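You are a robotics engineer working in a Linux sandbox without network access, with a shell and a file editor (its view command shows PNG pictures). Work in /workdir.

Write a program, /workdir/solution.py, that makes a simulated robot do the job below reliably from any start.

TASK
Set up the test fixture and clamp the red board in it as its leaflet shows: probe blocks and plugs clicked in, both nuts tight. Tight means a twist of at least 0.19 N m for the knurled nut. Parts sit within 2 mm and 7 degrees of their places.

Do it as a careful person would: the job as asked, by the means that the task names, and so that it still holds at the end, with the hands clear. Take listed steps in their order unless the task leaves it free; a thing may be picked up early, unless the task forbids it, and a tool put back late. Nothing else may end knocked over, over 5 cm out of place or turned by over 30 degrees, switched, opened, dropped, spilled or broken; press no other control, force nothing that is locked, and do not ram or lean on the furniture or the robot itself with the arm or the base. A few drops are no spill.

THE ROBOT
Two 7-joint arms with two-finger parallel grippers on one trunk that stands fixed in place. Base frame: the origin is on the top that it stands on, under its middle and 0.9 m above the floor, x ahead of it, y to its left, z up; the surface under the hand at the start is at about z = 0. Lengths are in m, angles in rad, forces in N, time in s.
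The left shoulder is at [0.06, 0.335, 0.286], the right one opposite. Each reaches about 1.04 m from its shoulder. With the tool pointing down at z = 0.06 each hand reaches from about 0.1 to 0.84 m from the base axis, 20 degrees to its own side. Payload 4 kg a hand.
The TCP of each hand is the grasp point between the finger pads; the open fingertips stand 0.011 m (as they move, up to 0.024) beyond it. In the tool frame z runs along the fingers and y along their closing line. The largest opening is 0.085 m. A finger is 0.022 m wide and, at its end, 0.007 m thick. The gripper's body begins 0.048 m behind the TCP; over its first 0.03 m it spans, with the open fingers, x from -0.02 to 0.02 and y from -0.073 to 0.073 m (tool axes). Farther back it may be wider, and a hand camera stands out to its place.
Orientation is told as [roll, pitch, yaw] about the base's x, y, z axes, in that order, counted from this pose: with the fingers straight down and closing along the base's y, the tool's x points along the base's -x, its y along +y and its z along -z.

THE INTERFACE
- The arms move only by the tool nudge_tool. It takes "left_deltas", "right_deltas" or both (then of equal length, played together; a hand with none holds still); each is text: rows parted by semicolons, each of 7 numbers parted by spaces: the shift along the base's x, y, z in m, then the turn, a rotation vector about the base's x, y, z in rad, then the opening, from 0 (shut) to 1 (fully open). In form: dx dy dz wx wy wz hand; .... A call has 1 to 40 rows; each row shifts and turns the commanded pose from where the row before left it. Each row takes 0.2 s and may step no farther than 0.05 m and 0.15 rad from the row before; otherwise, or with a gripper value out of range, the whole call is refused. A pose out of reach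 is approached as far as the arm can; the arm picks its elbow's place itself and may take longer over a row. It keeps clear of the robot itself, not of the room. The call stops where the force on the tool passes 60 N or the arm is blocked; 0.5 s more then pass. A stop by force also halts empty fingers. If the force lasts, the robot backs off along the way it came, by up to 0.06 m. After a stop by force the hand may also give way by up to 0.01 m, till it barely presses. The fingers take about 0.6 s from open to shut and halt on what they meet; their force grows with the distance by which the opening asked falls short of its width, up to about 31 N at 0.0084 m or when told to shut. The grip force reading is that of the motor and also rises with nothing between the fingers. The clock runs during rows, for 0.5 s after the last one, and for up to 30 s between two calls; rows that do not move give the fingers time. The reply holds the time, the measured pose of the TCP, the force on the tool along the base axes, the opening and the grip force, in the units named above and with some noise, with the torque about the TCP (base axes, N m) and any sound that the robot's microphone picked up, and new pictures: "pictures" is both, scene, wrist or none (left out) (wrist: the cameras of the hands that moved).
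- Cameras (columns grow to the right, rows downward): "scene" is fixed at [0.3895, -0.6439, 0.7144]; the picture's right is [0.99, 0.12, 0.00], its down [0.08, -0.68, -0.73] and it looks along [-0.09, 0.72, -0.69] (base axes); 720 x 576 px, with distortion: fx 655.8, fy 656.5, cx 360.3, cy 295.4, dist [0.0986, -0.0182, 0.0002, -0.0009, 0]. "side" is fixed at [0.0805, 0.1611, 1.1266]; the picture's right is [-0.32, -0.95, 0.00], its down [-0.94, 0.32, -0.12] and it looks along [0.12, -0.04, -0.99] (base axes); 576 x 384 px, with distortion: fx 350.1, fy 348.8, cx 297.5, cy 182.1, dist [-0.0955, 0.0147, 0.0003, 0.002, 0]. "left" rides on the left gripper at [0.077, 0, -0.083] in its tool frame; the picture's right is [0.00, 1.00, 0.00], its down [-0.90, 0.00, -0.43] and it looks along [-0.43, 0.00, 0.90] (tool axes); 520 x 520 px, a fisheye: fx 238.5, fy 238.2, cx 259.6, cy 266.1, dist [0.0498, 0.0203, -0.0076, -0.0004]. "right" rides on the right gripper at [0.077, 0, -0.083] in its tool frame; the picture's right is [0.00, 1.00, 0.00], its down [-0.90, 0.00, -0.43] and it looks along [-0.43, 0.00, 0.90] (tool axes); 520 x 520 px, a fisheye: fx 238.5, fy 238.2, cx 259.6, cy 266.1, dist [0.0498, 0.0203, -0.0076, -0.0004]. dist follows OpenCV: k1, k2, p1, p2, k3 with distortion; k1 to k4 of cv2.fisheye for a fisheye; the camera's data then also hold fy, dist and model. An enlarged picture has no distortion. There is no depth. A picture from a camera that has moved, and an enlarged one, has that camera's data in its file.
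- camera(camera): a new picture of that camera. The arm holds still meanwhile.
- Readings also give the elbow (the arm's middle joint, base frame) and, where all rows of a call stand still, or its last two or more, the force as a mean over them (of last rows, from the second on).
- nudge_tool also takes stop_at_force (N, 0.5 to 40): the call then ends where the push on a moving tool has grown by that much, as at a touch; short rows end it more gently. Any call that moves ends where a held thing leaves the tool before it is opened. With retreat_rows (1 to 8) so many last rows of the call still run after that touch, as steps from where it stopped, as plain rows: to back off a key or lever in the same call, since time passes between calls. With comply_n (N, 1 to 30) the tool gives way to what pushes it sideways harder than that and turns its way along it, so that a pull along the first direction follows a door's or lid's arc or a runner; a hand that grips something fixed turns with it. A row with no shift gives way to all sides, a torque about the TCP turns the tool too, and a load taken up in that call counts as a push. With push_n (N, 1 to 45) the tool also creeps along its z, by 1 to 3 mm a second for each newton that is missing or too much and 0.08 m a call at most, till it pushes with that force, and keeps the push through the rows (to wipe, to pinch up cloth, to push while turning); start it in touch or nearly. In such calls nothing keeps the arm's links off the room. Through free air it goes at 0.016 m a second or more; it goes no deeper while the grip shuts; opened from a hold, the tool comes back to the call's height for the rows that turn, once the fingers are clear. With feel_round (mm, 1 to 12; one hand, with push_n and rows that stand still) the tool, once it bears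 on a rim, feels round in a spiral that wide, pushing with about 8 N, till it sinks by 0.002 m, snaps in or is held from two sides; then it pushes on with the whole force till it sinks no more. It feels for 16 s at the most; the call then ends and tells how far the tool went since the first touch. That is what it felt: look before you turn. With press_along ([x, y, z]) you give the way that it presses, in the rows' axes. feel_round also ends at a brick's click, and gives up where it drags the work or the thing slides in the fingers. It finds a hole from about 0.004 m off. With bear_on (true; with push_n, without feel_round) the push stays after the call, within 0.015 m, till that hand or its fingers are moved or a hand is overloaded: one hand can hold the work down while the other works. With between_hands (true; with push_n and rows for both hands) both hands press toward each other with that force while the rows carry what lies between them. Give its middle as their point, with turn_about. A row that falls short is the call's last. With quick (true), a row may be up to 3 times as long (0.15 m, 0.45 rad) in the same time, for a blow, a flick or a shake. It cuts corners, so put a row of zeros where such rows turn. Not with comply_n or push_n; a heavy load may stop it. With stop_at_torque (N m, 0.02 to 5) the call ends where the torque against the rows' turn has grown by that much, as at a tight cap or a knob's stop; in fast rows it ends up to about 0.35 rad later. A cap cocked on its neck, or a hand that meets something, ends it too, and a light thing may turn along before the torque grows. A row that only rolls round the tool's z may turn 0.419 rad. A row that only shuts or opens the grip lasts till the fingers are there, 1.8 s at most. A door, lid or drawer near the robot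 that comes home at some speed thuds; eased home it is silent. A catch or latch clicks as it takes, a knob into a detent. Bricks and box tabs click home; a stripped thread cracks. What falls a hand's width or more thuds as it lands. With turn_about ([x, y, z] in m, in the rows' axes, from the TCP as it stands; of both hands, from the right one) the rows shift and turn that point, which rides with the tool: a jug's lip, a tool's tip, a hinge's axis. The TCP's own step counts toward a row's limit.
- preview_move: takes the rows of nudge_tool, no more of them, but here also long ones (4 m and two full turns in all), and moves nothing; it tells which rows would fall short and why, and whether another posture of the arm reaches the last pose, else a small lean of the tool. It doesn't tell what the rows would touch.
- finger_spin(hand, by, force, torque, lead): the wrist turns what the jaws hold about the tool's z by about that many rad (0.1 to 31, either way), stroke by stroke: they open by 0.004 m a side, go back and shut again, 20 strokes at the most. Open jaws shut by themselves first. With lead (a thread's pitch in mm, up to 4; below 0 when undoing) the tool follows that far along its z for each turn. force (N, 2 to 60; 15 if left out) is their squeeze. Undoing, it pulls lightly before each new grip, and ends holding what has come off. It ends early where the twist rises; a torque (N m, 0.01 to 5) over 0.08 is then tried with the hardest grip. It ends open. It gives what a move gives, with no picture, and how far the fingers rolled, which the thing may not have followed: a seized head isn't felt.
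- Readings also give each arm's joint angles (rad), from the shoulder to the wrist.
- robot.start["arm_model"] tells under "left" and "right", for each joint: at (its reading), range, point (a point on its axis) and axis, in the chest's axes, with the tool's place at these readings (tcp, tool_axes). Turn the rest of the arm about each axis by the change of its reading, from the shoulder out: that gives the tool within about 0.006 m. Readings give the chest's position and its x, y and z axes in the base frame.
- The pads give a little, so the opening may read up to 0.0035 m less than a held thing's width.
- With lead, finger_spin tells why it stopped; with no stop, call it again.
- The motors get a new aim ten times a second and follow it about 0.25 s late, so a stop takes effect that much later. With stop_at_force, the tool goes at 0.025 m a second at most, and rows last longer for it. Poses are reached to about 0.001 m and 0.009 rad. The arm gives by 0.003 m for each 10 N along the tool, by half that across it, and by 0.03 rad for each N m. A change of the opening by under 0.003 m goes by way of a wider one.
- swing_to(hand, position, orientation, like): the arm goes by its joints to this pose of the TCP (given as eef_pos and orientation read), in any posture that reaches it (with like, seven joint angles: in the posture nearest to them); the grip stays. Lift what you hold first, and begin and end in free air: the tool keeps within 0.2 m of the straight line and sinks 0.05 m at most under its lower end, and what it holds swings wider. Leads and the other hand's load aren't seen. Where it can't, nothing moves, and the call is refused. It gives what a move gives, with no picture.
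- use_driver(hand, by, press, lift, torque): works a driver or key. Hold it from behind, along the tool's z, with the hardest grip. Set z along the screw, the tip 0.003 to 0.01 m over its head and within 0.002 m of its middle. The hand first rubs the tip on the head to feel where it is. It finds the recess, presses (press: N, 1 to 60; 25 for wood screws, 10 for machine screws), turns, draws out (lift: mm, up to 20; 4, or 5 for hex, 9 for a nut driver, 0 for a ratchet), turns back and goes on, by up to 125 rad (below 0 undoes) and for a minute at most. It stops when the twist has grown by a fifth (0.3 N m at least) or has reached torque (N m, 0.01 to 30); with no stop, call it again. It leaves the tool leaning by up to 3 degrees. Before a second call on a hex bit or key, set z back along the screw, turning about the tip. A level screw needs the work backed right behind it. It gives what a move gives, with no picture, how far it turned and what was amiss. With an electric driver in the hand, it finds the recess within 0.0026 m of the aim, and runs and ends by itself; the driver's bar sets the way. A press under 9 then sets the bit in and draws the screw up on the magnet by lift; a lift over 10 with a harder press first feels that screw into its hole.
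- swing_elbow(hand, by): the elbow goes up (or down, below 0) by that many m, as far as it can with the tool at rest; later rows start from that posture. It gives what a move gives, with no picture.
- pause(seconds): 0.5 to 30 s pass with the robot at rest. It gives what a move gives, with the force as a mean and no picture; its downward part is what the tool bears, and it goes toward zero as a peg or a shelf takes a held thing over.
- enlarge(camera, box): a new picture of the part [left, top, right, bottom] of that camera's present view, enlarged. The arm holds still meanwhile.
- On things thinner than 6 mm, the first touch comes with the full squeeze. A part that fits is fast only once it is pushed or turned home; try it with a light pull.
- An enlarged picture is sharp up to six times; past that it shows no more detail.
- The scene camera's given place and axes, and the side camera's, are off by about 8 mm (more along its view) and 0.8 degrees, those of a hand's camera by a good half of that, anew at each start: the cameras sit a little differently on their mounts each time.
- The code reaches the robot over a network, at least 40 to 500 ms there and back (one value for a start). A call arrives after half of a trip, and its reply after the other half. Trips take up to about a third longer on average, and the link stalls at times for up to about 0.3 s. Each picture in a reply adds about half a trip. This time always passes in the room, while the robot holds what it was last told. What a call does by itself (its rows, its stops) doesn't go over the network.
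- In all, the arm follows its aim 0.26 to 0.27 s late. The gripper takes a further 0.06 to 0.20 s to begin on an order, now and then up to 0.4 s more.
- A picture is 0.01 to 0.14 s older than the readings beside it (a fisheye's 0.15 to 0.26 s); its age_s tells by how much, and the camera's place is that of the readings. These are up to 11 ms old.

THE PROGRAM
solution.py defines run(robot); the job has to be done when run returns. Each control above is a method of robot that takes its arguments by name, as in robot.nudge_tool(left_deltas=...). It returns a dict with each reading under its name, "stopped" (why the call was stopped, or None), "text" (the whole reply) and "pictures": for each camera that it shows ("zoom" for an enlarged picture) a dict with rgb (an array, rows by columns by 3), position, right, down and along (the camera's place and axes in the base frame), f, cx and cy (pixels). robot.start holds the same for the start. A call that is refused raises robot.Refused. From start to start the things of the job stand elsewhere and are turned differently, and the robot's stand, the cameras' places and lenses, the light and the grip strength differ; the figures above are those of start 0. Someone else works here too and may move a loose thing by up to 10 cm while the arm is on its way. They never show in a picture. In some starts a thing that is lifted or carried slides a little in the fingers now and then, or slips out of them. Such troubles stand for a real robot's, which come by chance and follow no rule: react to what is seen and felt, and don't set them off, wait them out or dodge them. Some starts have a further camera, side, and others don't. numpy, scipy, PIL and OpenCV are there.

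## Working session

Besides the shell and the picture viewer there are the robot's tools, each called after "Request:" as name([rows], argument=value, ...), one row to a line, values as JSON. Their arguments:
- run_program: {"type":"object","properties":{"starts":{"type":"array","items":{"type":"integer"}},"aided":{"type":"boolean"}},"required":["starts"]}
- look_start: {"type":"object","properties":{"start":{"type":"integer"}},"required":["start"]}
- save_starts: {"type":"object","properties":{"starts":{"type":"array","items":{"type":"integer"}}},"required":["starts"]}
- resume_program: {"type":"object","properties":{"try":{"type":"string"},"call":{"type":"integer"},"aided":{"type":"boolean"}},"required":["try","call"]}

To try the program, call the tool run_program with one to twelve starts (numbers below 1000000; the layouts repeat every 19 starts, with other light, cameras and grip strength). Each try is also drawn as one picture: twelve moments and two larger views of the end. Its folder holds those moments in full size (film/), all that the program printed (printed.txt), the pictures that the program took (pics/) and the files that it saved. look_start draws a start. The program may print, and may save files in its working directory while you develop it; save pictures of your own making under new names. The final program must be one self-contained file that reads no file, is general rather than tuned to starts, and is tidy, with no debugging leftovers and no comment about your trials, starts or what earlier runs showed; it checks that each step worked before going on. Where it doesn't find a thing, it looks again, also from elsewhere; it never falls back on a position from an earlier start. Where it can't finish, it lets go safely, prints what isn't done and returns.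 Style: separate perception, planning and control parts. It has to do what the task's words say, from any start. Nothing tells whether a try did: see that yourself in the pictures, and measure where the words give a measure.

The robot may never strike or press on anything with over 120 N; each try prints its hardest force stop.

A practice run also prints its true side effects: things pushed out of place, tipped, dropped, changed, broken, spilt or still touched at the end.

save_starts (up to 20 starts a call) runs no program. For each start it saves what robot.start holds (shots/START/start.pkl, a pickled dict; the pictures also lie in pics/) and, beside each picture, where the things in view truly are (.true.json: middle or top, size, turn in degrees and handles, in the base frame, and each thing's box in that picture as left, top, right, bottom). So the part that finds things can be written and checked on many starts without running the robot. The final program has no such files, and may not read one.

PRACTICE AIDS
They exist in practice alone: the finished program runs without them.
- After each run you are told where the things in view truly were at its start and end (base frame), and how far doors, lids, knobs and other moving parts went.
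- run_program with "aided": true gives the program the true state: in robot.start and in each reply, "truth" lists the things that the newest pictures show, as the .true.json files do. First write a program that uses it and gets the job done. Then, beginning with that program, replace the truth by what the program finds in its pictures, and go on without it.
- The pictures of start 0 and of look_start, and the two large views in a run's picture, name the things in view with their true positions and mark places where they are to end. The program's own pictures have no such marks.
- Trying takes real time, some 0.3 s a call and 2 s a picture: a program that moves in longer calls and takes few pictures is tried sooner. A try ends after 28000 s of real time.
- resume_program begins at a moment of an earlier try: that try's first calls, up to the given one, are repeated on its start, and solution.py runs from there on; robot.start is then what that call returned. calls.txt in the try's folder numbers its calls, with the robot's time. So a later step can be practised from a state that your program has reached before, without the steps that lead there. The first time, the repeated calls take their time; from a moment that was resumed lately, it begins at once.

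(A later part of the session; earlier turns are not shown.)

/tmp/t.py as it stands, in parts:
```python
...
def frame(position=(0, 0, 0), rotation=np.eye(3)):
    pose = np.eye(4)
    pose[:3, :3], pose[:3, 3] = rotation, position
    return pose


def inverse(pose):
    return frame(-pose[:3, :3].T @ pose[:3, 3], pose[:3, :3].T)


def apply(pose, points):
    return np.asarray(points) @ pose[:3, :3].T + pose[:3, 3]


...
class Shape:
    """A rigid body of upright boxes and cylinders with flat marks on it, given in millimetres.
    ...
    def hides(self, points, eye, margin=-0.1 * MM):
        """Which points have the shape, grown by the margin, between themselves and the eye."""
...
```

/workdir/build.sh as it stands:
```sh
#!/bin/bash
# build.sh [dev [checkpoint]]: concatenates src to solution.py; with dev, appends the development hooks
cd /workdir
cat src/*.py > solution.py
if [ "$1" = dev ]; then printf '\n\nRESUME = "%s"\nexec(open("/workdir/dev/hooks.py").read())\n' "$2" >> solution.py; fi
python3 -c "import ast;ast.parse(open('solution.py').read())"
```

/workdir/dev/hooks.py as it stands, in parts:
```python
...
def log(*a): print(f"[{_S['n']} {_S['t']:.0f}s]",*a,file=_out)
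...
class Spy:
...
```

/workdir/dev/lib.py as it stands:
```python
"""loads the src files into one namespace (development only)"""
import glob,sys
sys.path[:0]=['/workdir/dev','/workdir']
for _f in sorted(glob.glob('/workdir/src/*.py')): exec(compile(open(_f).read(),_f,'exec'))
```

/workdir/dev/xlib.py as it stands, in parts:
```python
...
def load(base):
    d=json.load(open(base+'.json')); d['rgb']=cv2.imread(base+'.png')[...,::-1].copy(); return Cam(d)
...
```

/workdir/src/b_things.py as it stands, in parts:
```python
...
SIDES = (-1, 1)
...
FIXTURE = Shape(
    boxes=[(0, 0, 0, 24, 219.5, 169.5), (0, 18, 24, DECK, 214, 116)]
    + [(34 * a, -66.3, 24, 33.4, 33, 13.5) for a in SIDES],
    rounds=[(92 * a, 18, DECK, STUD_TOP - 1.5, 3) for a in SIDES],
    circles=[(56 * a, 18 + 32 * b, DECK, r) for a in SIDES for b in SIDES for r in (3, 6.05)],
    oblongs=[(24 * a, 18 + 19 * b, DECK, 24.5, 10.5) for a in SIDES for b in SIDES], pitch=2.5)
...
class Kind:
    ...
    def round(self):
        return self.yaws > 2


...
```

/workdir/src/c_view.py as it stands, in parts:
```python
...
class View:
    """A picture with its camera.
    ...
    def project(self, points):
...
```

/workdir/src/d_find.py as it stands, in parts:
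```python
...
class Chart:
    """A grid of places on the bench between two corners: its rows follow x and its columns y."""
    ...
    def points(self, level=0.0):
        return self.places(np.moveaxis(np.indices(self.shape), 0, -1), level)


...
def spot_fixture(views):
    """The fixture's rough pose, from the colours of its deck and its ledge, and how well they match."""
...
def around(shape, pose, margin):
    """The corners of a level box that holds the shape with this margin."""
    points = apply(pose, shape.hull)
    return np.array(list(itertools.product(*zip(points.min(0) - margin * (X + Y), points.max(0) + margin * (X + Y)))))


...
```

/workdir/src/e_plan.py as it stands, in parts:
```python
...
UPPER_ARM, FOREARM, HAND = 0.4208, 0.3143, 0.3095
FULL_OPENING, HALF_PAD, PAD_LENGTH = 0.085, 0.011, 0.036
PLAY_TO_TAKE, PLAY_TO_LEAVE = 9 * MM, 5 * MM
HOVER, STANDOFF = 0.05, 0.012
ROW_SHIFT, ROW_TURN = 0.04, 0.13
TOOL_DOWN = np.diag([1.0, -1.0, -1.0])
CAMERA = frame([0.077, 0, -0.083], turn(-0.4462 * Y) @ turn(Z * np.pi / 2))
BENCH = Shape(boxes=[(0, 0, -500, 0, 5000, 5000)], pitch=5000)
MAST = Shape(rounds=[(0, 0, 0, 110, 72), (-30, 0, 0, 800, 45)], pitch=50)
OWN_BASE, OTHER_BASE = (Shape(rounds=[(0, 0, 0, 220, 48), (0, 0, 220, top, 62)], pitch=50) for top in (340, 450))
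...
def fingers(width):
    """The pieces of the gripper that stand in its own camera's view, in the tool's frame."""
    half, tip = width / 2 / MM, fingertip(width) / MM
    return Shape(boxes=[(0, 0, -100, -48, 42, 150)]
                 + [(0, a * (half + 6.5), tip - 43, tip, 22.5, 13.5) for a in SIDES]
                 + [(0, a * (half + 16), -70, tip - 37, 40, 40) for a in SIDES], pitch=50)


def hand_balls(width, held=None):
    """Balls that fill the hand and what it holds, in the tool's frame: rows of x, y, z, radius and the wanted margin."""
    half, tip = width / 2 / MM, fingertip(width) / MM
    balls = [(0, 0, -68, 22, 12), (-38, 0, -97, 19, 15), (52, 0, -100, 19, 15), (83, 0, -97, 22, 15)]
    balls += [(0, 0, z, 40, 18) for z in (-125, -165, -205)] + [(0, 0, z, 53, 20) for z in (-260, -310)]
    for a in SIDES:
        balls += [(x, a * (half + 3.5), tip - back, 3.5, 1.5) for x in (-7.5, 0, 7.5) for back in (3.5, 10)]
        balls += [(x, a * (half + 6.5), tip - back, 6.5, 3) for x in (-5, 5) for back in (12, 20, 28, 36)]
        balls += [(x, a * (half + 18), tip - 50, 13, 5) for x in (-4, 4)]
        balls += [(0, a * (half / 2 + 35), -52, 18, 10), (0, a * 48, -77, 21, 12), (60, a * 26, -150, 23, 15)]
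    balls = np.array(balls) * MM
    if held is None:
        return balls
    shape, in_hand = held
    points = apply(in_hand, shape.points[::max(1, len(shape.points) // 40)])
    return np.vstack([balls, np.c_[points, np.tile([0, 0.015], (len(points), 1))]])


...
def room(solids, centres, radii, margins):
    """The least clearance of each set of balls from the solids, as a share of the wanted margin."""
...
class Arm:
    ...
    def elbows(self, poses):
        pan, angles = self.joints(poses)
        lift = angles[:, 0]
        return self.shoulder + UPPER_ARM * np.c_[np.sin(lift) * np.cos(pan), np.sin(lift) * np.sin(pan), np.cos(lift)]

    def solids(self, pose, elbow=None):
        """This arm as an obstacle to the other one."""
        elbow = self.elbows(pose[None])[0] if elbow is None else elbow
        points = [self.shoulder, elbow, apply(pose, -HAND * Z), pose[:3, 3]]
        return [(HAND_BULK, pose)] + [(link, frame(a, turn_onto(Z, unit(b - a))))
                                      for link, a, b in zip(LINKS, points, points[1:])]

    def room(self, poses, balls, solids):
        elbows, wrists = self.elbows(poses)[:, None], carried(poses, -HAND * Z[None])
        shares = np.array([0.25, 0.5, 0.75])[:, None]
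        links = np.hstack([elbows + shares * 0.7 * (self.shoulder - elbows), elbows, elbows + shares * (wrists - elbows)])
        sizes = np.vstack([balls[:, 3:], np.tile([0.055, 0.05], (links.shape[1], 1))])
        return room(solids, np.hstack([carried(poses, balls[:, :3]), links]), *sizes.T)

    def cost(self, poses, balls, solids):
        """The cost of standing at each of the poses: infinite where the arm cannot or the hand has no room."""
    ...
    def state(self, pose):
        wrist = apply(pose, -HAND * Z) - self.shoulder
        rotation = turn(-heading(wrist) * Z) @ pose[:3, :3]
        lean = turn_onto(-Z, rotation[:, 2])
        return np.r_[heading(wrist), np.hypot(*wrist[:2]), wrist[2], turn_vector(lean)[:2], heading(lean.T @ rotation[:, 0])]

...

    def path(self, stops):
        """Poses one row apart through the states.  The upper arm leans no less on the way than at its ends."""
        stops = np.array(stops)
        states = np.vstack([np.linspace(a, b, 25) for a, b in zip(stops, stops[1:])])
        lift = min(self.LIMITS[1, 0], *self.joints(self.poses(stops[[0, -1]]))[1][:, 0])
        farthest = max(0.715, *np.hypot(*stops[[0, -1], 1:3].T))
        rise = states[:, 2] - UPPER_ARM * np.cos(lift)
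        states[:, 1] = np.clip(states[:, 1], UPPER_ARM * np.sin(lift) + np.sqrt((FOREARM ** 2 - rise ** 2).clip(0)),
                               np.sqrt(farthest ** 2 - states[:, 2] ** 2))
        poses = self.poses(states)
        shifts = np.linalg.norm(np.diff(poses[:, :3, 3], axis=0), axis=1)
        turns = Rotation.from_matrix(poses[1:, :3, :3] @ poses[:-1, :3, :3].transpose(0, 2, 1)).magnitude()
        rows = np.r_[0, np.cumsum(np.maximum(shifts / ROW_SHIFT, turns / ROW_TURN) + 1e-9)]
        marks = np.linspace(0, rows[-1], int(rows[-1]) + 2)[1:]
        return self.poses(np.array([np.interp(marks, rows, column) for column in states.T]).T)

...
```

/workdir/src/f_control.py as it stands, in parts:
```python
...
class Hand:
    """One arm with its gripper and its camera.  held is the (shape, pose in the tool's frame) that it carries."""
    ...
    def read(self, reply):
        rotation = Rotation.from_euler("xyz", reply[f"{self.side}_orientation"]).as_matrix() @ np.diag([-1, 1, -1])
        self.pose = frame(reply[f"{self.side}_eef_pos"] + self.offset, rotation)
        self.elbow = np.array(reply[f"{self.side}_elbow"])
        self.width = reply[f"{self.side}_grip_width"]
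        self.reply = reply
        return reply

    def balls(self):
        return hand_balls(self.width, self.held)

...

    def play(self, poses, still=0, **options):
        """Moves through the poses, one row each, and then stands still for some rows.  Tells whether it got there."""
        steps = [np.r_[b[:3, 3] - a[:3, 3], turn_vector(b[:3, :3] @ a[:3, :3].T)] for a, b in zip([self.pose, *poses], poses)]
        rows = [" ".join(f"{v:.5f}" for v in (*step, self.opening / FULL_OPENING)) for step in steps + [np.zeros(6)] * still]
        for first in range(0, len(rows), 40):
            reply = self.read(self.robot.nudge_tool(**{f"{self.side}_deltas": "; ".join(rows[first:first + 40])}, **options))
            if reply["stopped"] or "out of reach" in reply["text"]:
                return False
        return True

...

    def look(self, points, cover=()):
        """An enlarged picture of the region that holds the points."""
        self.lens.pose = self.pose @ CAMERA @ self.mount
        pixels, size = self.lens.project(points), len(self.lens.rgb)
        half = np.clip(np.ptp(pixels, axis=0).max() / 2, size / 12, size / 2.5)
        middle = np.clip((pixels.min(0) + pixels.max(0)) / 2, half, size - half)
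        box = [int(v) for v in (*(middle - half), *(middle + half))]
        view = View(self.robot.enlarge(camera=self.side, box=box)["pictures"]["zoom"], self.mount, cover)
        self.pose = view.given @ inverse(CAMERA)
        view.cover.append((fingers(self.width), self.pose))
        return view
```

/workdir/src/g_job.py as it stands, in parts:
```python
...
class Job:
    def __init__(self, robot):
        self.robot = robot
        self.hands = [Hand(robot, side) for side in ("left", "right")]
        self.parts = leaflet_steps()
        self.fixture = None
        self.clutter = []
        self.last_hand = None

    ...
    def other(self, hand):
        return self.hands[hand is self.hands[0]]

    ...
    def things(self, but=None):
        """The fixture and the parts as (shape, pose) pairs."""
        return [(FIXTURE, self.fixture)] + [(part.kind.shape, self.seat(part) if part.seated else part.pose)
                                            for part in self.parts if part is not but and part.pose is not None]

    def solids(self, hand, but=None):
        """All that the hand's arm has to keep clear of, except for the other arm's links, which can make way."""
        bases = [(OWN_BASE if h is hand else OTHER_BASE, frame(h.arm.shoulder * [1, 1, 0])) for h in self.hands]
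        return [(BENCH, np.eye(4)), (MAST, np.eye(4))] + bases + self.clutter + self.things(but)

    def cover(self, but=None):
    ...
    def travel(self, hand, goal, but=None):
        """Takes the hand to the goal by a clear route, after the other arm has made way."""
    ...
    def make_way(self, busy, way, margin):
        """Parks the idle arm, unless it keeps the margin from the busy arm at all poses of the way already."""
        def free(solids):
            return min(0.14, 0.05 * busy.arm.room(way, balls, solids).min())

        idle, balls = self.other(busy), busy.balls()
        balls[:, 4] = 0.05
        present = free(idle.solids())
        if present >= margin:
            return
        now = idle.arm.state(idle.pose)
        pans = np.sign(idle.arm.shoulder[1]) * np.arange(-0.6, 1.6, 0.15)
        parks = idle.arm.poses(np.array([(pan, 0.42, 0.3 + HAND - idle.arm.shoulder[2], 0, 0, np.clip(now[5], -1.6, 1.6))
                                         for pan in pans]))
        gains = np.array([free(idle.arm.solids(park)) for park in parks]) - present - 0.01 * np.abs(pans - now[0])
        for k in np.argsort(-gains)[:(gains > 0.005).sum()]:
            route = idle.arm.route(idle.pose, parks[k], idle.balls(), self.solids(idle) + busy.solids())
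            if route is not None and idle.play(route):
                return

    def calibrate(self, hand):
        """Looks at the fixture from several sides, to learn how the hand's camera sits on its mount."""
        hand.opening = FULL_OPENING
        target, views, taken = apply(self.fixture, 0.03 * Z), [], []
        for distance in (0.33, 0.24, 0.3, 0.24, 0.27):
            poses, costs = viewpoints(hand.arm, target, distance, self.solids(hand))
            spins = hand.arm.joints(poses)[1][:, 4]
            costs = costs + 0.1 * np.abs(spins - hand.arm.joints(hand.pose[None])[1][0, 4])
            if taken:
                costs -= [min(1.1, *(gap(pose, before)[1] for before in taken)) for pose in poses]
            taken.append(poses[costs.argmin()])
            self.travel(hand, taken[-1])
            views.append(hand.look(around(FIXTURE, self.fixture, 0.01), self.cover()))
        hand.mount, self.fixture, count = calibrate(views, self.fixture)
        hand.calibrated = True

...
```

```bash
cd /workdir; python3 - <<'E'
p='src/e_plan.py'; s=open(p).read()
s=s.replace('''HOVER, STANDOFF = 0.05, 0.012
''','''HOVER, STANDOFF, LOOKOUT = 0.05, 0.012, 0.3
''')
s=s.replace('''    def path(self, stops):''','''    def aloft(self, pans, radii, spins):
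        """Poses with the tool pointing down, high enough to clear all that stands on the bench."""
        return self.poses(np.array([(pan, radius, LOOKOUT + HAND - self.shoulder[2], 0, 0, spin)
                                    for pan, radius, spin in itertools.product(pans, radii, spins)]))

    def path(self, stops):''')
s+='''

def sight(pose, places, solids):
    """How well, from 0 to 1, the camera of a hand at this pose sees each of the places."""
    camera = pose @ CAMERA
    eye = camera[:3, 3]
    distances = np.linalg.norm(places - eye, axis=1)
    seen = (places - eye) @ camera[:3, 2] > 0.56 * distances
    for shape, place in [*solids, (OPEN_FINGERS, pose)]:
        back = inverse(place)
        seen &= ~shape.hides(apply(back, places), apply(back, eye), margin=0.01)
    return seen * np.clip((0.64 - distances) / 0.15, 0, 1)


def choose_lookouts(poses, places, solids, times, used):
    """The indices of a few poses that together see each place so many times, from other sides than the used eyes."""
    sights = np.array([sight(pose, places, solids) for pose in poses])
    eyes = (poses @ CAMERA)[:, :3, 3]
    wanted, chosen = np.minimum(times, sights.sum(0)), []
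    while len(chosen) < 8:
        fresh = np.ones(len(poses))
        for eye in used:
            fresh *= 1 - 0.5 * np.exp(-(np.linalg.norm(eyes - eye, axis=1) / 0.06) ** 2)
        for k in chosen:
            fresh *= 1 - np.exp(-(np.linalg.norm(eyes - eyes[k], axis=1) / 0.1) ** 2)
        gains = fresh * (np.minimum(sights, wanted) * (1 + wanted)).mean(1)
        if gains.max() < 0.1:
            break
        chosen.append(gains.argmax())
        wanted = (wanted - sights[chosen[-1]]).clip(0)
    return chosen
'''
s=s.replace('''def hand_balls(''','''OPEN_FINGERS = fingers(FULL_OPENING)


def hand_balls(''')
open(p,'w').write(s)

p='src/f_control.py'; s=open(p).read()
s=s[:s.index('    def look(self')]+'''    def picture(self, box=None, cover=()):
        """A picture from the hand's camera, enlarged to the box if there is one."""
        if box is None:
            picture = self.robot.camera(camera=self.side)["pictures"][self.side]
        else:
            picture = self.robot.enlarge(camera=self.side, box=[int(v) for v in box])["pictures"]["zoom"]
        view = View(picture, self.mount, cover, self.lens.white)
        self.pose = view.given @ inverse(CAMERA)
        view.cover.append((fingers(self.width), self.pose))
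        return view

    def pixels(self, points):
        self.lens.pose = self.pose @ CAMERA @ self.mount
        return self.lens.project(points).clip(0, len(self.lens.rgb))

    def box(self, middle, half):
        middle = np.clip(middle, half, len(self.lens.rgb) - half)
        return (*(middle - half), *(middle + half))

    def look(self, points, cover=()):
        """An enlarged picture of the region that holds the points."""
        pixels, size = self.pixels(points), len(self.lens.rgb)
        half = np.clip(np.ptp(pixels, axis=0).max() / 2, size / 12, size / 2.5)
        return self.picture(self.box((pixels.min(0) + pixels.max(0)) / 2, half), cover)

    def tiles(self, points, cover=()):
        """Enlarged pictures that together show the points."""
        pixels = self.pixels(points)
        low, extent = pixels.min(0) - 8, np.ptp(pixels, axis=0) + 16
        counts = np.ceil(extent / 190)
        sizes = extent / counts
        return [self.picture(self.box(low + (cell + 0.5) * sizes, max(45, sizes.max() / 2 + 6)), cover)
                for cell in np.unique((pixels - low) // sizes, axis=0)]
'''
open(p,'w').write(s)

p='src/g_job.py'; s=open(p).read()
s=s.replace('''        def free(solids):
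            return min(0.14, 0.05 * busy.arm.room(way, balls, solids).min())
''','''        def free(solids):
            return min(margin + 0.04, 0.05 * busy.arm.room(way, balls, solids).min())
''')
s=s.replace('''        parks = idle.arm.poses(np.array([(pan, 0.42, 0.3 + HAND - idle.arm.shoulder[2], 0, 0, np.clip(now[5], -1.6, 1.6))
                                         for pan in pans]))
''','''        parks = idle.arm.aloft(pans, [0.41], [np.clip(now[5], -1.6, 1.6)])
        parks, pans = (a[np.isfinite(idle.arm.cost(parks, idle.balls(), self.solids(idle)))] for a in (parks, pans))
''')
s=s.replace('''        bases = [(OWN_BASE if h is hand else OTHER_BASE, frame(h.arm.shoulder * [1, 1, 0])) for h in self.hands]
        return [(BENCH, np.eye(4)), (MAST, np.eye(4))] + bases + self.clutter + self.things(but)
''','''        return [(BENCH, np.eye(4)), (BEYOND, self.middle)] + self.body(hand) + self.clutter + self.things(but)

    def body(self, hand):
        return [(MAST, np.eye(4))] + [(OWN_BASE if h is hand else OTHER_BASE, frame(h.arm.shoulder * [1, 1, 0]))
                                      for h in self.hands]
''')
s=s.replace('''    def calibrate(self, hand):''','''    def scan(self, low, high, times):
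        """Looks from high above at the bench between two corners.  Yields each hand when it is at a lookout."""
        places, choices = Chart(low, high, 0.035).points().reshape(-1, 3), []
        for hand in self.hands:
            pans = np.sign(hand.arm.shoulder[1]) * np.arange(-1.1, 1.6, 0.22)
            poses = hand.arm.aloft(pans, (0.41, 0.48), (-2.3, -1.5, -0.7, 0.7, 1.5, 2.3))
            free = hand.arm.cost(poses, hand_balls(FULL_OPENING), self.solids(hand)) < 0.3
            choices += [(hand, pose) for pose in poses[free]]
        body = self.body(None)
        for k in sorted(choose_lookouts(np.array([pose for _, pose in choices]), places, body, times, self.eyes)):
            hand, pose = choices[k]
            hand.opening = FULL_OPENING
            self.travel(hand, pose)
            self.eyes.append((pose @ CAMERA)[:3, 3])
            yield hand, places[sight(pose, places, body) > 0]

    def survey(self):
        self.fixture = spot_fixture([hand.lens for hand in self.hands]).pose
        self.middle = frame(self.fixture[1, 3] * Y)
        self.clutter = [(BENCH, frame(0.22 * Z))]
        self.shots = []
        for hand, places in self.scan(*apply(self.middle, WORK_AREA), 3):
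            cover = self.body(None) + self.other(hand).solids()
            self.shots.append((hand.side, hand.picture(None, cover), hand.tiles(places, cover),
                               hand.look(around(FIXTURE, self.fixture, 0.02), cover)))

    def calibrate(self, hand):''')
s=s.replace('''        self.clutter = []
''','''        self.clutter, self.eyes = [], []
''')
open(p,'w').write(s)
p='src/e_plan.py'; s=open(p).read()
s=s.replace('''MAST = Shape(''','''# The part of the bench that is surveyed, about the fixture's y.  The room beyond it is taken to be occupied.
WORK_AREA = np.array([(-0.07, -0.48, 0), (0.66, 0.48, 0)])
BEYOND = Shape(boxes=[(700, 900 * a, 0, 400, 1000, 600) for a in SIDES] + [(1000, 0, 0, 400, 440, 2400)], pitch=5000)
MAST = Shape(''')
open(p,'w').write(s)
E
cat > dev/t3.py <<'E'
from lib import *
import pickle,time
np.set_printoptions(precision=2,suppress=True,linewidth=200)
class R: pass
for s in (0,3,7,10,18):
    r=R(); r.start=pickle.load(open(f'shots/{s}/start.pkl','rb')); job=Job(r); t=time.time()
    job.fixture = spot_fixture([hand.lens for hand in job.hands]).pose
    job.middle = frame(job.fixture[1, 3] * Y); job.clutter = [(BENCH, frame(0.22 * Z))]
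    def play(h,way,**k): h.pose=way[-1]; h.elbow=h.arm.elbows(way[-1:])[0]; print('   move',h.side,len(way),h.pose[:3,3],h.arm.state(h.pose)[5].round(1)); return True
    Hand.play=play
    print(s,job.fixture[:2,3])
    for hand,places in job.scan(*apply(job.middle,WORK_AREA),3): print('eye',job.eyes[-1],len(places))
    print(time.time()-t)
E
python3 dev/t3.py
```

```text
0 [0.35 0.13]
   move right 11 [ 0.47 -0.27  0.3 ] 1.6
   move left 45 [ 0.25 -0.04  0.3 ] -1.5
eye [ 0.18 -0.08  0.38] 269
   move left 23 [0.43 0.16 0.3 ] 0.7
eye [0.51 0.18 0.38] 305
   move left 19 [0.46 0.42 0.3 ] -2.3
eye [0.42 0.35 0.38] 216
   move left 7 [0.32 0.65 0.3 ] -2.3
eye [0.33 0.57 0.38] 138Traceback (most recent call last):
  File "/workdir/dev/t3.py", line 12, in <module>
    for hand,places in job.scan(*apply(job.middle,WORK_AREA),3): print('eye',job.eyes[-1],len(places))
                       ~~~~~~~~^^^^^^^^^^^^^^^^^^^^^^^^^^^^^^^^
  File "/workdir/src/g_job.py", line 84, in scan
    self.travel(hand, pose)
    ~~~~~~~~~~~^^^^^^^^^^^^
  File "/workdir/src/g_job.py", line 46, in travel
    raise Trouble(f"no clear route for the {hand.side} hand")
lib.Trouble: no clear route for the left hand
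```

```bash
cd /workdir; python3 - <<'E'
p='src/g_job.py'; s=open(p).read()
a=s.index('    def scan('); b=s.index('    def survey(')
s=s[:a]+'''    def scan(self, low, high, times):
        """Takes the hands high over the bench between two corners.  Yields each lookout's hand and the places in sight."""
        places, choices = Chart(low, high, 0.035).points().reshape(-1, 3), []
        for hand in self.hands:
            pans = np.sign(hand.arm.shoulder[1]) * np.arange(-0.9, 1.6, 0.22)
            poses = hand.arm.aloft(pans, (0.41, 0.48), (-2.2, -1.5, -0.7, 0.7, 1.5, 2.2))
            choices += [(hand, pose) for pose in poses if abs(pose[1, 3] - self.middle[1, 3]) < 0.42]
        body = self.body(None)
        chosen = choose_lookouts(np.array([pose for _, pose in choices]), places, body, times, self.eyes)
        while chosen:
            chosen.sort(key=lambda k: choices[k][0].effort(choices[k][1]) + 9 * (choices[k][0] is not self.last_hand))
            hand, pose = choices[chosen.pop(0)]
            hand.opening = FULL_OPENING
            try:
                self.travel(hand, pose)
            except Trouble:
                continue
            self.eyes.append((pose @ CAMERA)[:3, 3])
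            yield hand, places[sight(pose, places, body) > 0]

'''+s[b:]
open(p,'w').write(s)
p='src/f_control.py'; s=open(p).read()
s=s.replace('''    def play(self''','''    def effort(self, goal):
        """How far the arm has to pan and the wrist to spin to come to the goal."""
        return np.abs(self.arm.state(goal) - self.arm.state(self.pose)) @ [2, 2, 2, 1, 1, 1]

    def play(self''')
open(p,'w').write(s)
E
python3 dev/t3.py
```

```text
0 [0.35 0.13]
   move left 10 [0.43 0.5  0.3 ] 1.5
eye [0.41 0.57 0.38] 187
   move left 10 [0.54 0.32 0.3 ] 0.7
eye [0.6  0.37 0.38] 181
   move right 9 [ 0.43 -0.15  0.3 ] 1.6
   move left 9 [0.43 0.15 0.3 ] 2.2
eye [0.41 0.22 0.38] 248
   move right 4 [ 0.47 -0.27  0.3 ] 1.6
   move left 38 [0.31 0.01 0.3 ] -2.2
eye [0.24 0.01 0.38] 297
   move left 12 [0.46 0.41 0.3 ] -2.2
eye [0.43 0.34 0.38] 219
   move right 12 [0.36 0.05 0.3 ] -0.7
eye [0.43 0.06 0.38] 319
   move right 14 [ 0.38 -0.07  0.3 ] -2.2
eye [ 0.38 -0.15  0.38] 243
   move right 5 [ 0.46 -0.23  0.3 ] -2.2
eye [ 0.43 -0.3   0.38] 196
5.787204265594482
3 [0.32 0.22]
   move right 6 [0.36 0.05 0.3 ] 1.5
eye [0.3  0.1  0.38] 287
   move right 17 [0.36 0.05 0.3 ] -0.7
eye [0.43 0.06 0.38] 296
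   move right 14 [ 0.38 -0.07  0.3 ] -2.2
eye [ 0.38 -0.15  0.38] 216
   move left 10 [0.43 0.5  0.3 ] 1.5
eye [0.41 0.57 0.38] 227
   move left 3 [0.39 0.57 0.3 ] 1.5
eye [0.35 0.64 0.38] 203
   move left 10 [0.53 0.43 0.3 ] 0.7
eye [0.58 0.49 0.38] 185
   move left 23 [0.46 0.41 0.3 ] -2.2
eye [0.43 0.34 0.38] 254
   move right 6 [ 0.47 -0.27  0.3 ] -1.6
   move left 12 [0.31 0.01 0.3 ] -1.5
eye [ 0.26 -0.04  0.38] 268
5.797866344451904
7 [0.3  0.08]
   move left 10 [0.43 0.5  0.3 ] 1.5
eye [0.41 0.57 0.38] 163
   move left 3 [0.46 0.41 0.3 ] 1.5
eye [0.45 0.49 0.38] 192
   move left 8 [0.54 0.32 0.3 ] 0.7
eye [0.6  0.37 0.38] 160
   move left 10 [0.46 0.23 0.3 ] 2.2
eye [0.43 0.3  0.38] 260
   move right 11 [ 0.47 -0.27  0.3 ] 1.6
   move left 39 [0.31 0.01 0.3 ] -2.2
eye [0.24 0.01 0.38] 319
   move left 12 [0.47 0.33 0.3 ] -1.6
   move right 12 [0.36 0.05 0.3 ] -0.7
eye [0.43 0.06 0.38] 333
   move right 15 [ 0.43 -0.15  0.3 ] -2.2
eye [ 0.41 -0.22  0.38] 246
   move right 5 [ 0.47 -0.32  0.3 ] -2.2
eye [ 0.43 -0.38  0.38] 185
5.5264177322387695
10 [0.33 0.45]
   move left 4 [0.17 0.72 0.3 ] 2.2
eye [0.1  0.7  0.38] 251
   move left 12 [0.19 0.79 0.3 ] 0.7
eye [0.16 0.86 0.38] 190
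   move left 6 [0.33 0.64 0.3 ] 0.7
eye [0.33 0.72 0.38] 278
   move left 9 [0.43 0.5  0.3 ] 2.2
eye [0.37 0.54 0.38] 298
   move left 25 [0.46 0.41 0.3 ] -0.7
eye [0.53 0.37 0.38] 276
   move right 8 [ 0.4 -0.1  0.3] 1.6
   move left 10 [0.46 0.23 0.3 ] -1.5
eye [0.45 0.16 0.38] 241
   move left 5 [0.38 0.07 0.3 ] -1.5
eye [0.33 0.01 0.38] 198
   move left 7 [0.43 0.03 0.3 ] -0.7
eye [ 0.45 -0.05  0.38] 138
5.495341777801514
18 [0.26 0.43]
   move left 2 [0.08 0.81 0.3 ] 1.5
eye [0.01 0.82 0.38] 175
   move left 4 [0.17 0.73 0.3 ] 2.2
eye [0.1  0.7  0.38] 246
   move left 10 [0.43 0.5  0.3 ] 2.2
eye [0.37 0.54 0.38] 292
   move left 9 [0.33 0.64 0.3 ] 0.7
eye [0.33 0.72 0.38] 273
   move left 16 [0.46 0.41 0.3 ] -0.7
eye [0.53 0.37 0.38] 274
   move right 8 [ 0.4 -0.1  0.3] 1.6
   move left 10 [0.46 0.23 0.3 ] -1.5
eye [0.45 0.16 0.38] 246
   move left 5 [0.38 0.07 0.3 ] -1.5
eye [0.33 0.01 0.38] 210
   move left 7 [0.43 0.03 0.3 ] -0.7
eye [ 0.45 -0.05  0.38] 146
5.482879638671875
```

```bash
cd /workdir; cp dev/hooks_now.py dev/hooks_truth0.py; cat > dev/hooks_now.py <<'E'
VERBOSE=False
def pack(v): return dict(given=v.given,focal=v.focal,centre=v.centre,fisheye=v.fisheye,white=v.white,png=cv2.imencode('.png',v.rgb)[1],cover=[(s.boxes,s.rounds,p) for s,p in v.cover])
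def run(robot):
    log('wall',time.time()%10000)
    job=Job(Spy(robot))
    try: job.survey()
    except Exception: log(traceback.format_exc())
    pickle.dump(dict(fixture=job.fixture,shoulders=[h.arm.shoulder for h in job.hands],shots=[(side,pack(w),[pack(t) for t in ts],pack(f)) for side,w,ts,f in job.shots]),open('survey.pkl','wb'))
    log('wall',time.time()%10000,len(job.shots),sum(len(s[2]) for s in job.shots))
E
./build.sh dev
```

```text
(no output)
```

Request:
run_program(starts=[0,6,8,10])

```text
start 0: the program ran to its end; ended at 47 s after 70 calls; force stops 0; side effects: none; picture: runs/013_start0/film.png
truly, at the start (base frame, m): test fixture middle [0.362, 0.13, 0.047], turned -90.0 degrees; locating pin middle [0.187, 0.433, 0.016], turned 60.0 degrees; support post middle [0.52, 0.1, 0.012], turned -79.0 degrees; stop sleeve middle [0.211, 0.211, 0.02], turned 11.0 degrees; locating pin middle [0.522, 0.25, 0.016], turned 171.0 degrees; support post middle [0.122, 0.143, 0.012], turned 179.0 degrees; stop sleeve middle [0.577, 0.427, 0.02], turned -85.0 degrees; sensor board middle [0.162, -0.025, 0.013], turned -114.0 degrees; pressure plate middle [0.418, -0.168, 0.026], turned -104.0 degrees; probe block middle [0.499, 0.059, 0.012], turned -79.0 degrees; probe block middle [0.242, 0.089, 0.012], turned -4.0 degrees; probe block middle [0.213, 0.147, 0.012], turned -152.0 degrees; probe block middle [0.078, 0.244, 0.012], turned 33.0 degrees; knurled nut middle [0.491, 0.311, 0.008], turned 101.0 degrees; knurled nut middle [0.401, 0.398, 0.021], turned -65.0 degrees; coding plug middle [0.094, -0.25, 0.016], turned 29.0 degrees
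truly, at the end (base frame, m): test fixture middle [0.362, 0.13, 0.047], turned -90.0 degrees; locating pin middle [0.187, 0.433, 0.016], turned 60.0 degrees; support post middle [0.52, 0.1, 0.012], turned -79.0 degrees; stop sleeve middle [0.211, 0.211, 0.02], turned 11.0 degrees; locating pin middle [0.522, 0.25, 0.016], turned 171.0 degrees; support post middle [0.122, 0.143, 0.012], turned 179.0 degrees; stop sleeve middle [0.577, 0.427, 0.02], turned -85.0 degrees; sensor board middle [0.162, -0.025, 0.013], turned -114.0 degrees; pressure plate middle [0.418, -0.168, 0.026], turned -104.0 degrees; probe block middle [0.499, 0.059, 0.012], turned -79.0 degrees; probe block middle [0.242, 0.089, 0.012], turned -4.0 degrees; probe block middle [0.213, 0.147, 0.012], turned -152.0 degrees; probe block middle [0.078, 0.244, 0.012], turned 33.0 degrees; knurled nut middle [0.491, 0.311, 0.008], turned 101.0 degrees; knurled nut middle [0.401, 0.398, 0.021], turned -65.0 degrees; coding plug middle [0.094, -0.25, 0.016], turned 29.0 degrees

start 6: the program ran to its end; ended at 50 s after 70 calls; force stops 0; side effects: none; picture: runs/013_start6/film.png
truly, at the start (base frame, m): test fixture middle [0.362, 0.13, 0.047], turned -90.0 degrees; locating pin middle [0.566, 0.395, 0.016], turned -134.0 degrees; support post middle [0.169, 0.468, 0.012], turned -178.0 degrees; stop sleeve middle [0.191, 0.359, 0.02], turned 111.0 degrees; locating pin middle [0.473, 0.415, 0.006], turned -85.0 degrees; support post middle [0.377, 0.289, 0.012], turned -103.0 degrees; stop sleeve middle [0.144, 0.247, 0.02], turned 74.0 degrees; sensor board middle [0.166, -0.007, 0.014], turned -48.0 degrees; pressure plate middle [0.436, -0.145, 0.026], turned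 56.0 degrees; probe block middle [0.483, 0.197, 0.012], turned -104.0 degrees; probe block middle [0.45, 0.278, 0.012], turned 109.0 degrees; probe block middle [0.142, 0.117, 0.012], turned 39.0 degrees; probe block middle [0.504, 0.152, 0.012], turned 1.0 degrees; knurled nut middle [0.221, 0.132, 0.008], turned -55.0 degrees; knurled nut middle [0.378, 0.459, 0.021], turned -46.0 degrees; coding plug middle [0.095, -0.124, 0.016], turned 163.0 degrees
truly, at the end (base frame, m): test fixture middle [0.362, 0.13, 0.047], turned -90.0 degrees; locating pin middle [0.566, 0.395, 0.016], turned -134.0 degrees; support post middle [0.169, 0.468, 0.012], turned -178.0 degrees; stop sleeve middle [0.191, 0.359, 0.02], turned 111.0 degrees; locating pin middle [0.473, 0.415, 0.006], turned -85.0 degrees; support post middle [0.377, 0.289, 0.012], turned -103.0 degrees; stop sleeve middle [0.144, 0.247, 0.02], turned 74.0 degrees; sensor board middle [0.166, -0.007, 0.014], turned -48.0 degrees; pressure plate middle [0.436, -0.145, 0.026], turned 56.0 degrees; probe block middle [0.483, 0.197, 0.012], turned -104.0 degrees; probe block middle [0.45, 0.278, 0.012], turned 109.0 degrees; probe block middle [0.142, 0.117, 0.012], turned 39.0 degrees; probe block middle [0.504, 0.152, 0.012], turned 1.0 degrees; knurled nut middle [0.221, 0.132, 0.008], turned -55.0 degrees; knurled nut middle [0.378, 0.459, 0.021], turned -46.0 degrees; coding plug middle [0.095, -0.124, 0.016], turned 163.0 degrees

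start 8: the program ran to its end; ended at 46 s after 66 calls; force stops 0; side effects: none; picture: runs/013_start8/film.png
truly, at the start (base frame, m): test fixture middle [0.362, 0.13, 0.047], turned -90.0 degrees; locating pin middle [0.53, 0.25, 0.016], turned 111.0 degrees; support post middle [0.13, 0.354, 0.012], turned 8.0 degrees; stop sleeve middle [0.315, 0.465, 0.02], turned -41.0 degrees; locating pin middle [0.538, 0.434, 0.016], turned -88.0 degrees; support post middle [0.354, 0.405, 0.016], turned -110.0 degrees; stop sleeve middle [0.507, 0.103, 0.02], turned 30.0 degrees; sensor board middle [0.183, 0.168, 0.007], turned -27.0 degrees; pressure plate middle [0.411, -0.184, 0.026], turned -111.0 degrees; probe block middle [0.52, 0.315, 0.012], turned -71.0 degrees; probe block middle [0.1, 0.396, 0.012], turned -165.0 degrees; probe block middle [0.484, 0.256, 0.012], turned 90.0 degrees; probe block middle [0.076, 0.194, 0.012], turned -109.0 degrees; knurled nut middle [0.499, 0.176, 0.008], turned 2.0 degrees; knurled nut middle [0.415, 0.336, 0.02], turned 1.0 degrees; coding plug middle [0.482, -0.019, 0.016], turned 125.0 degrees
truly, at the end (base frame, m): test fixture middle [0.362, 0.13, 0.047], turned -90.0 degrees; locating pin middle [0.53, 0.25, 0.016], turned 111.0 degrees; support post middle [0.13, 0.354, 0.012], turned 8.0 degrees; stop sleeve middle [0.315, 0.465, 0.02], turned -41.0 degrees; locating pin middle [0.538, 0.434, 0.016], turned -88.0 degrees; support post middle [0.354, 0.405, 0.016], turned -110.0 degrees; stop sleeve middle [0.507, 0.103, 0.02], turned 30.0 degrees; sensor board middle [0.183, 0.168, 0.007], turned -27.0 degrees; pressure plate middle [0.411, -0.184, 0.026], turned -111.0 degrees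; probe block middle [0.52, 0.315, 0.012], turned -71.0 degrees; probe block middle [0.1, 0.396, 0.012], turned -165.0 degrees; probe block middle [0.484, 0.256, 0.012], turned 90.0 degrees; probe block middle [0.076, 0.194, 0.012], turned -109.0 degrees; knurled nut middle [0.499, 0.176, 0.008], turned 2.0 degrees; knurled nut middle [0.415, 0.336, 0.02], turned 1.0 degrees; coding plug middle [0.482, -0.019, 0.016], turned 125.0 degrees

start 10: the program ran to its end; ended at 59 s after 65 calls; force stops 1, the hardest at 60 N; side effects: none; picture: runs/013_start10/film.png
truly, at the start (base frame, m): test fixture middle [0.328, 0.454, 0.047], turned -90.0 degrees; locating pin middle [0.1, 0.571, 0.016], turned -128.0 degrees; support post middle [0.115, 0.531, 0.012], turned 159.0 degrees; stop sleeve middle [0.466, 0.647, 0.02], turned 95.0 degrees; locating pin middle [0.05, 0.685, 0.016], turned -166.0 degrees; support post middle [0.39, 0.771, 0.012], turned -133.0 degrees; stop sleeve middle [0.013, 0.564, 0.02], turned -29.0 degrees; sensor board middle [0.16, 0.192, 0.02], turned 79.0 degrees; pressure plate middle [0.324, 0.193, 0.026], turned -85.0 degrees; probe block middle [0.077, 0.745, 0.012], turned 162.0 degrees; probe block middle [0.443, 0.698, 0.012], turned -158.0 degrees; probe block middle [0.168, 0.428, 0.012], turned 156.0 degrees; probe block middle [-0.004, 0.614, 0.012], turned -115.0 degrees; knurled nut middle [0.403, 0.602, 0.008], turned -19.0 degrees; knurled nut middle [0.195, 0.757, 0.008], turned -50.0 degrees; coding plug middle [0.149, 0.306, 0.016], turned -93.0 degrees
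truly, at the end (base frame, m): test fixture middle [0.328, 0.454, 0.047], turned -90.0 degrees; locating pin middle [0.1, 0.571, 0.016], turned -128.0 degrees; support post middle [0.115, 0.531, 0.012], turned 159.0 degrees; stop sleeve middle [0.466, 0.647, 0.02], turned 95.0 degrees; locating pin middle [0.05, 0.685, 0.016], turned -166.0 degrees; support post middle [0.39, 0.771, 0.012], turned -133.0 degrees; stop sleeve middle [0.013, 0.564, 0.02], turned -29.0 degrees; sensor board middle [0.16, 0.192, 0.02], turned 79.0 degrees; pressure plate middle [0.324, 0.193, 0.026], turned -85.0 degrees; probe block middle [0.077, 0.745, 0.012], turned 162.0 degrees; probe block middle [0.443, 0.698, 0.012], turned -158.0 degrees; probe block middle [0.168, 0.428, 0.012], turned 156.0 degrees; probe block middle [-0.004, 0.614, 0.012], turned -115.0 degrees; knurled nut middle [0.403, 0.602, 0.008], turned -19.0 degrees; knurled nut middle [0.195, 0.757, 0.008], turned -50.0 degrees; coding plug middle [0.149, 0.306, 0.016], turned -93.0 degrees
```

```bash
cd /workdir; for s in 0 6 8 10; do echo == $s; cut -c1-420 runs/013_start$s/out.txt; done; grep nudge runs/013_start10/calls.txt | cut -c1-150; cp runs/013_start*/survey.pkl /dev/null 2>&1; ls -la runs/013_start10/survey.pkl
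```

```text
== 0
[0 0s] wall 4105.0153687000275
[2 10s]     camera r 1 {'camera': 'left'} 0 F None w None None taken
[9 13s]     camera r 1 {'camera': 'left'} 0 F None w None None taken
[19 20s]     camera r 1 {'camera': 'left'} 0 F None w None None taken
[29 31s]     camera r 1 {'camera': 'left'} 0 F None w None None taken
[38 35s]     camera r 1 {'camera': 'left'} 0 F None w None None taken
[47 39s]     camera r 1 {'camera': 'right'} 0 F None w None None taken
[56 44s]     camera r 1 {'camera': 'right'} 0 F None w None None taken
[65 47s]     camera r 1 {'camera': 'right'} 0 F None w None None taken
[70 47s] wall 4253.064046382904 8 44
== 6
[0 0s] wall 4104.938732147217
[2 9s]     camera r 1 {'camera': 'left'} 0 F None w None None taken
[9 13s]     camera r 1 {'camera': 'left'} 0 F None w None None taken
[19 20s]     camera r 1 {'camera': 'left'} 0 F None w None None taken
[29 31s]     camera r 1 {'camera': 'left'} 0 F None w None None taken
[38 36s]     camera r 1 {'camera': 'left'} 0 F None w None None taken
[47 41s]     camera r 1 {'camera': 'right'} 0 F None w None None taken
[56 46s]     camera r 1 {'camera': 'right'} 0 F None w None None taken
[65 49s]     camera r 1 {'camera': 'right'} 0 F None w None None taken
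[70 49s] wall 4256.628000259399 8 44
== 8
[0 0s] wall 4108.816205024719
[2 8s]     camera r 1 {'camera': 'right'} 0 F None w None None taken
[11 18s]     camera r 1 {'camera': 'right'} 0 F None w None None taken
[20 21s]     camera r 1 {'camera': 'right'} 0 F None w None None taken
[27 26s]     camera r 1 {'camera': 'left'} 0 F None w None None taken
[34 29s]     camera r 1 {'camera': 'left'} 0 F None w None None taken
[41 34s]     camera r 1 {'camera': 'left'} 0 F None w None None taken
[50 40s]     camera r 1 {'camera': 'left'} 0 F None w None None taken
[59 45s]     camera r 1 {'camera': 'left'} 0 F None w None None taken
[66 45s] wall 4253.598479986191 8 42
== 10
[0 0s] wall 4108.703331232071
[2 9s]     camera r 1 {'camera': 'left'} 0 F None w None None taken
[11 16s]     camera r 1 {'camera': 'left'} 0 F None w None None taken
[20 22s]     camera r 1 {'camera': 'left'} 0 F None w None None taken
[29 28s]     camera r 1 {'camera': 'left'} 0 F None w None None taken
[38 38s]     camera r 1 {'camera': 'left'} 0 F None w None None taken
[48 47s]     camera r 1 {'camera': 'left'} 0 F None w None None taken
[57 53s]     camera r 1 {'camera': 'left'} 0 F None w None None taken
[65 59s]     nudge_ l 9  [428.8  34.7 299.6] F [-1.1, 1.2, 0.0] w 0.0853 [0.08, 0.468, -0.913, 1.471, 0.401, 1.279, 0.52] stops so far: 1, the hardest at 60 N | stopped in row 8 (left hand): the force on the tool passed its limit at 60 N (the readings are from after the stop) (hand on the other arm)
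[65 59s] wall 4268.955646276474 7 42
1 8.6 s nudge_tool
10 15.8 s nudge_tool
19 21.7 s nudge_tool
28 28.2 s nudge_tool
37 37.8 s nudge_tool
46 44.0 s nudge_tool
47 47.2 s nudge_tool
56 53.0 s nudge_tool
65 58.8 s nudge_tool
cp: target '/dev/null': Not a directory
-rw-r--r-- 1 agent agent 17915385 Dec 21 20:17 runs/013_start10/survey.pkl
```

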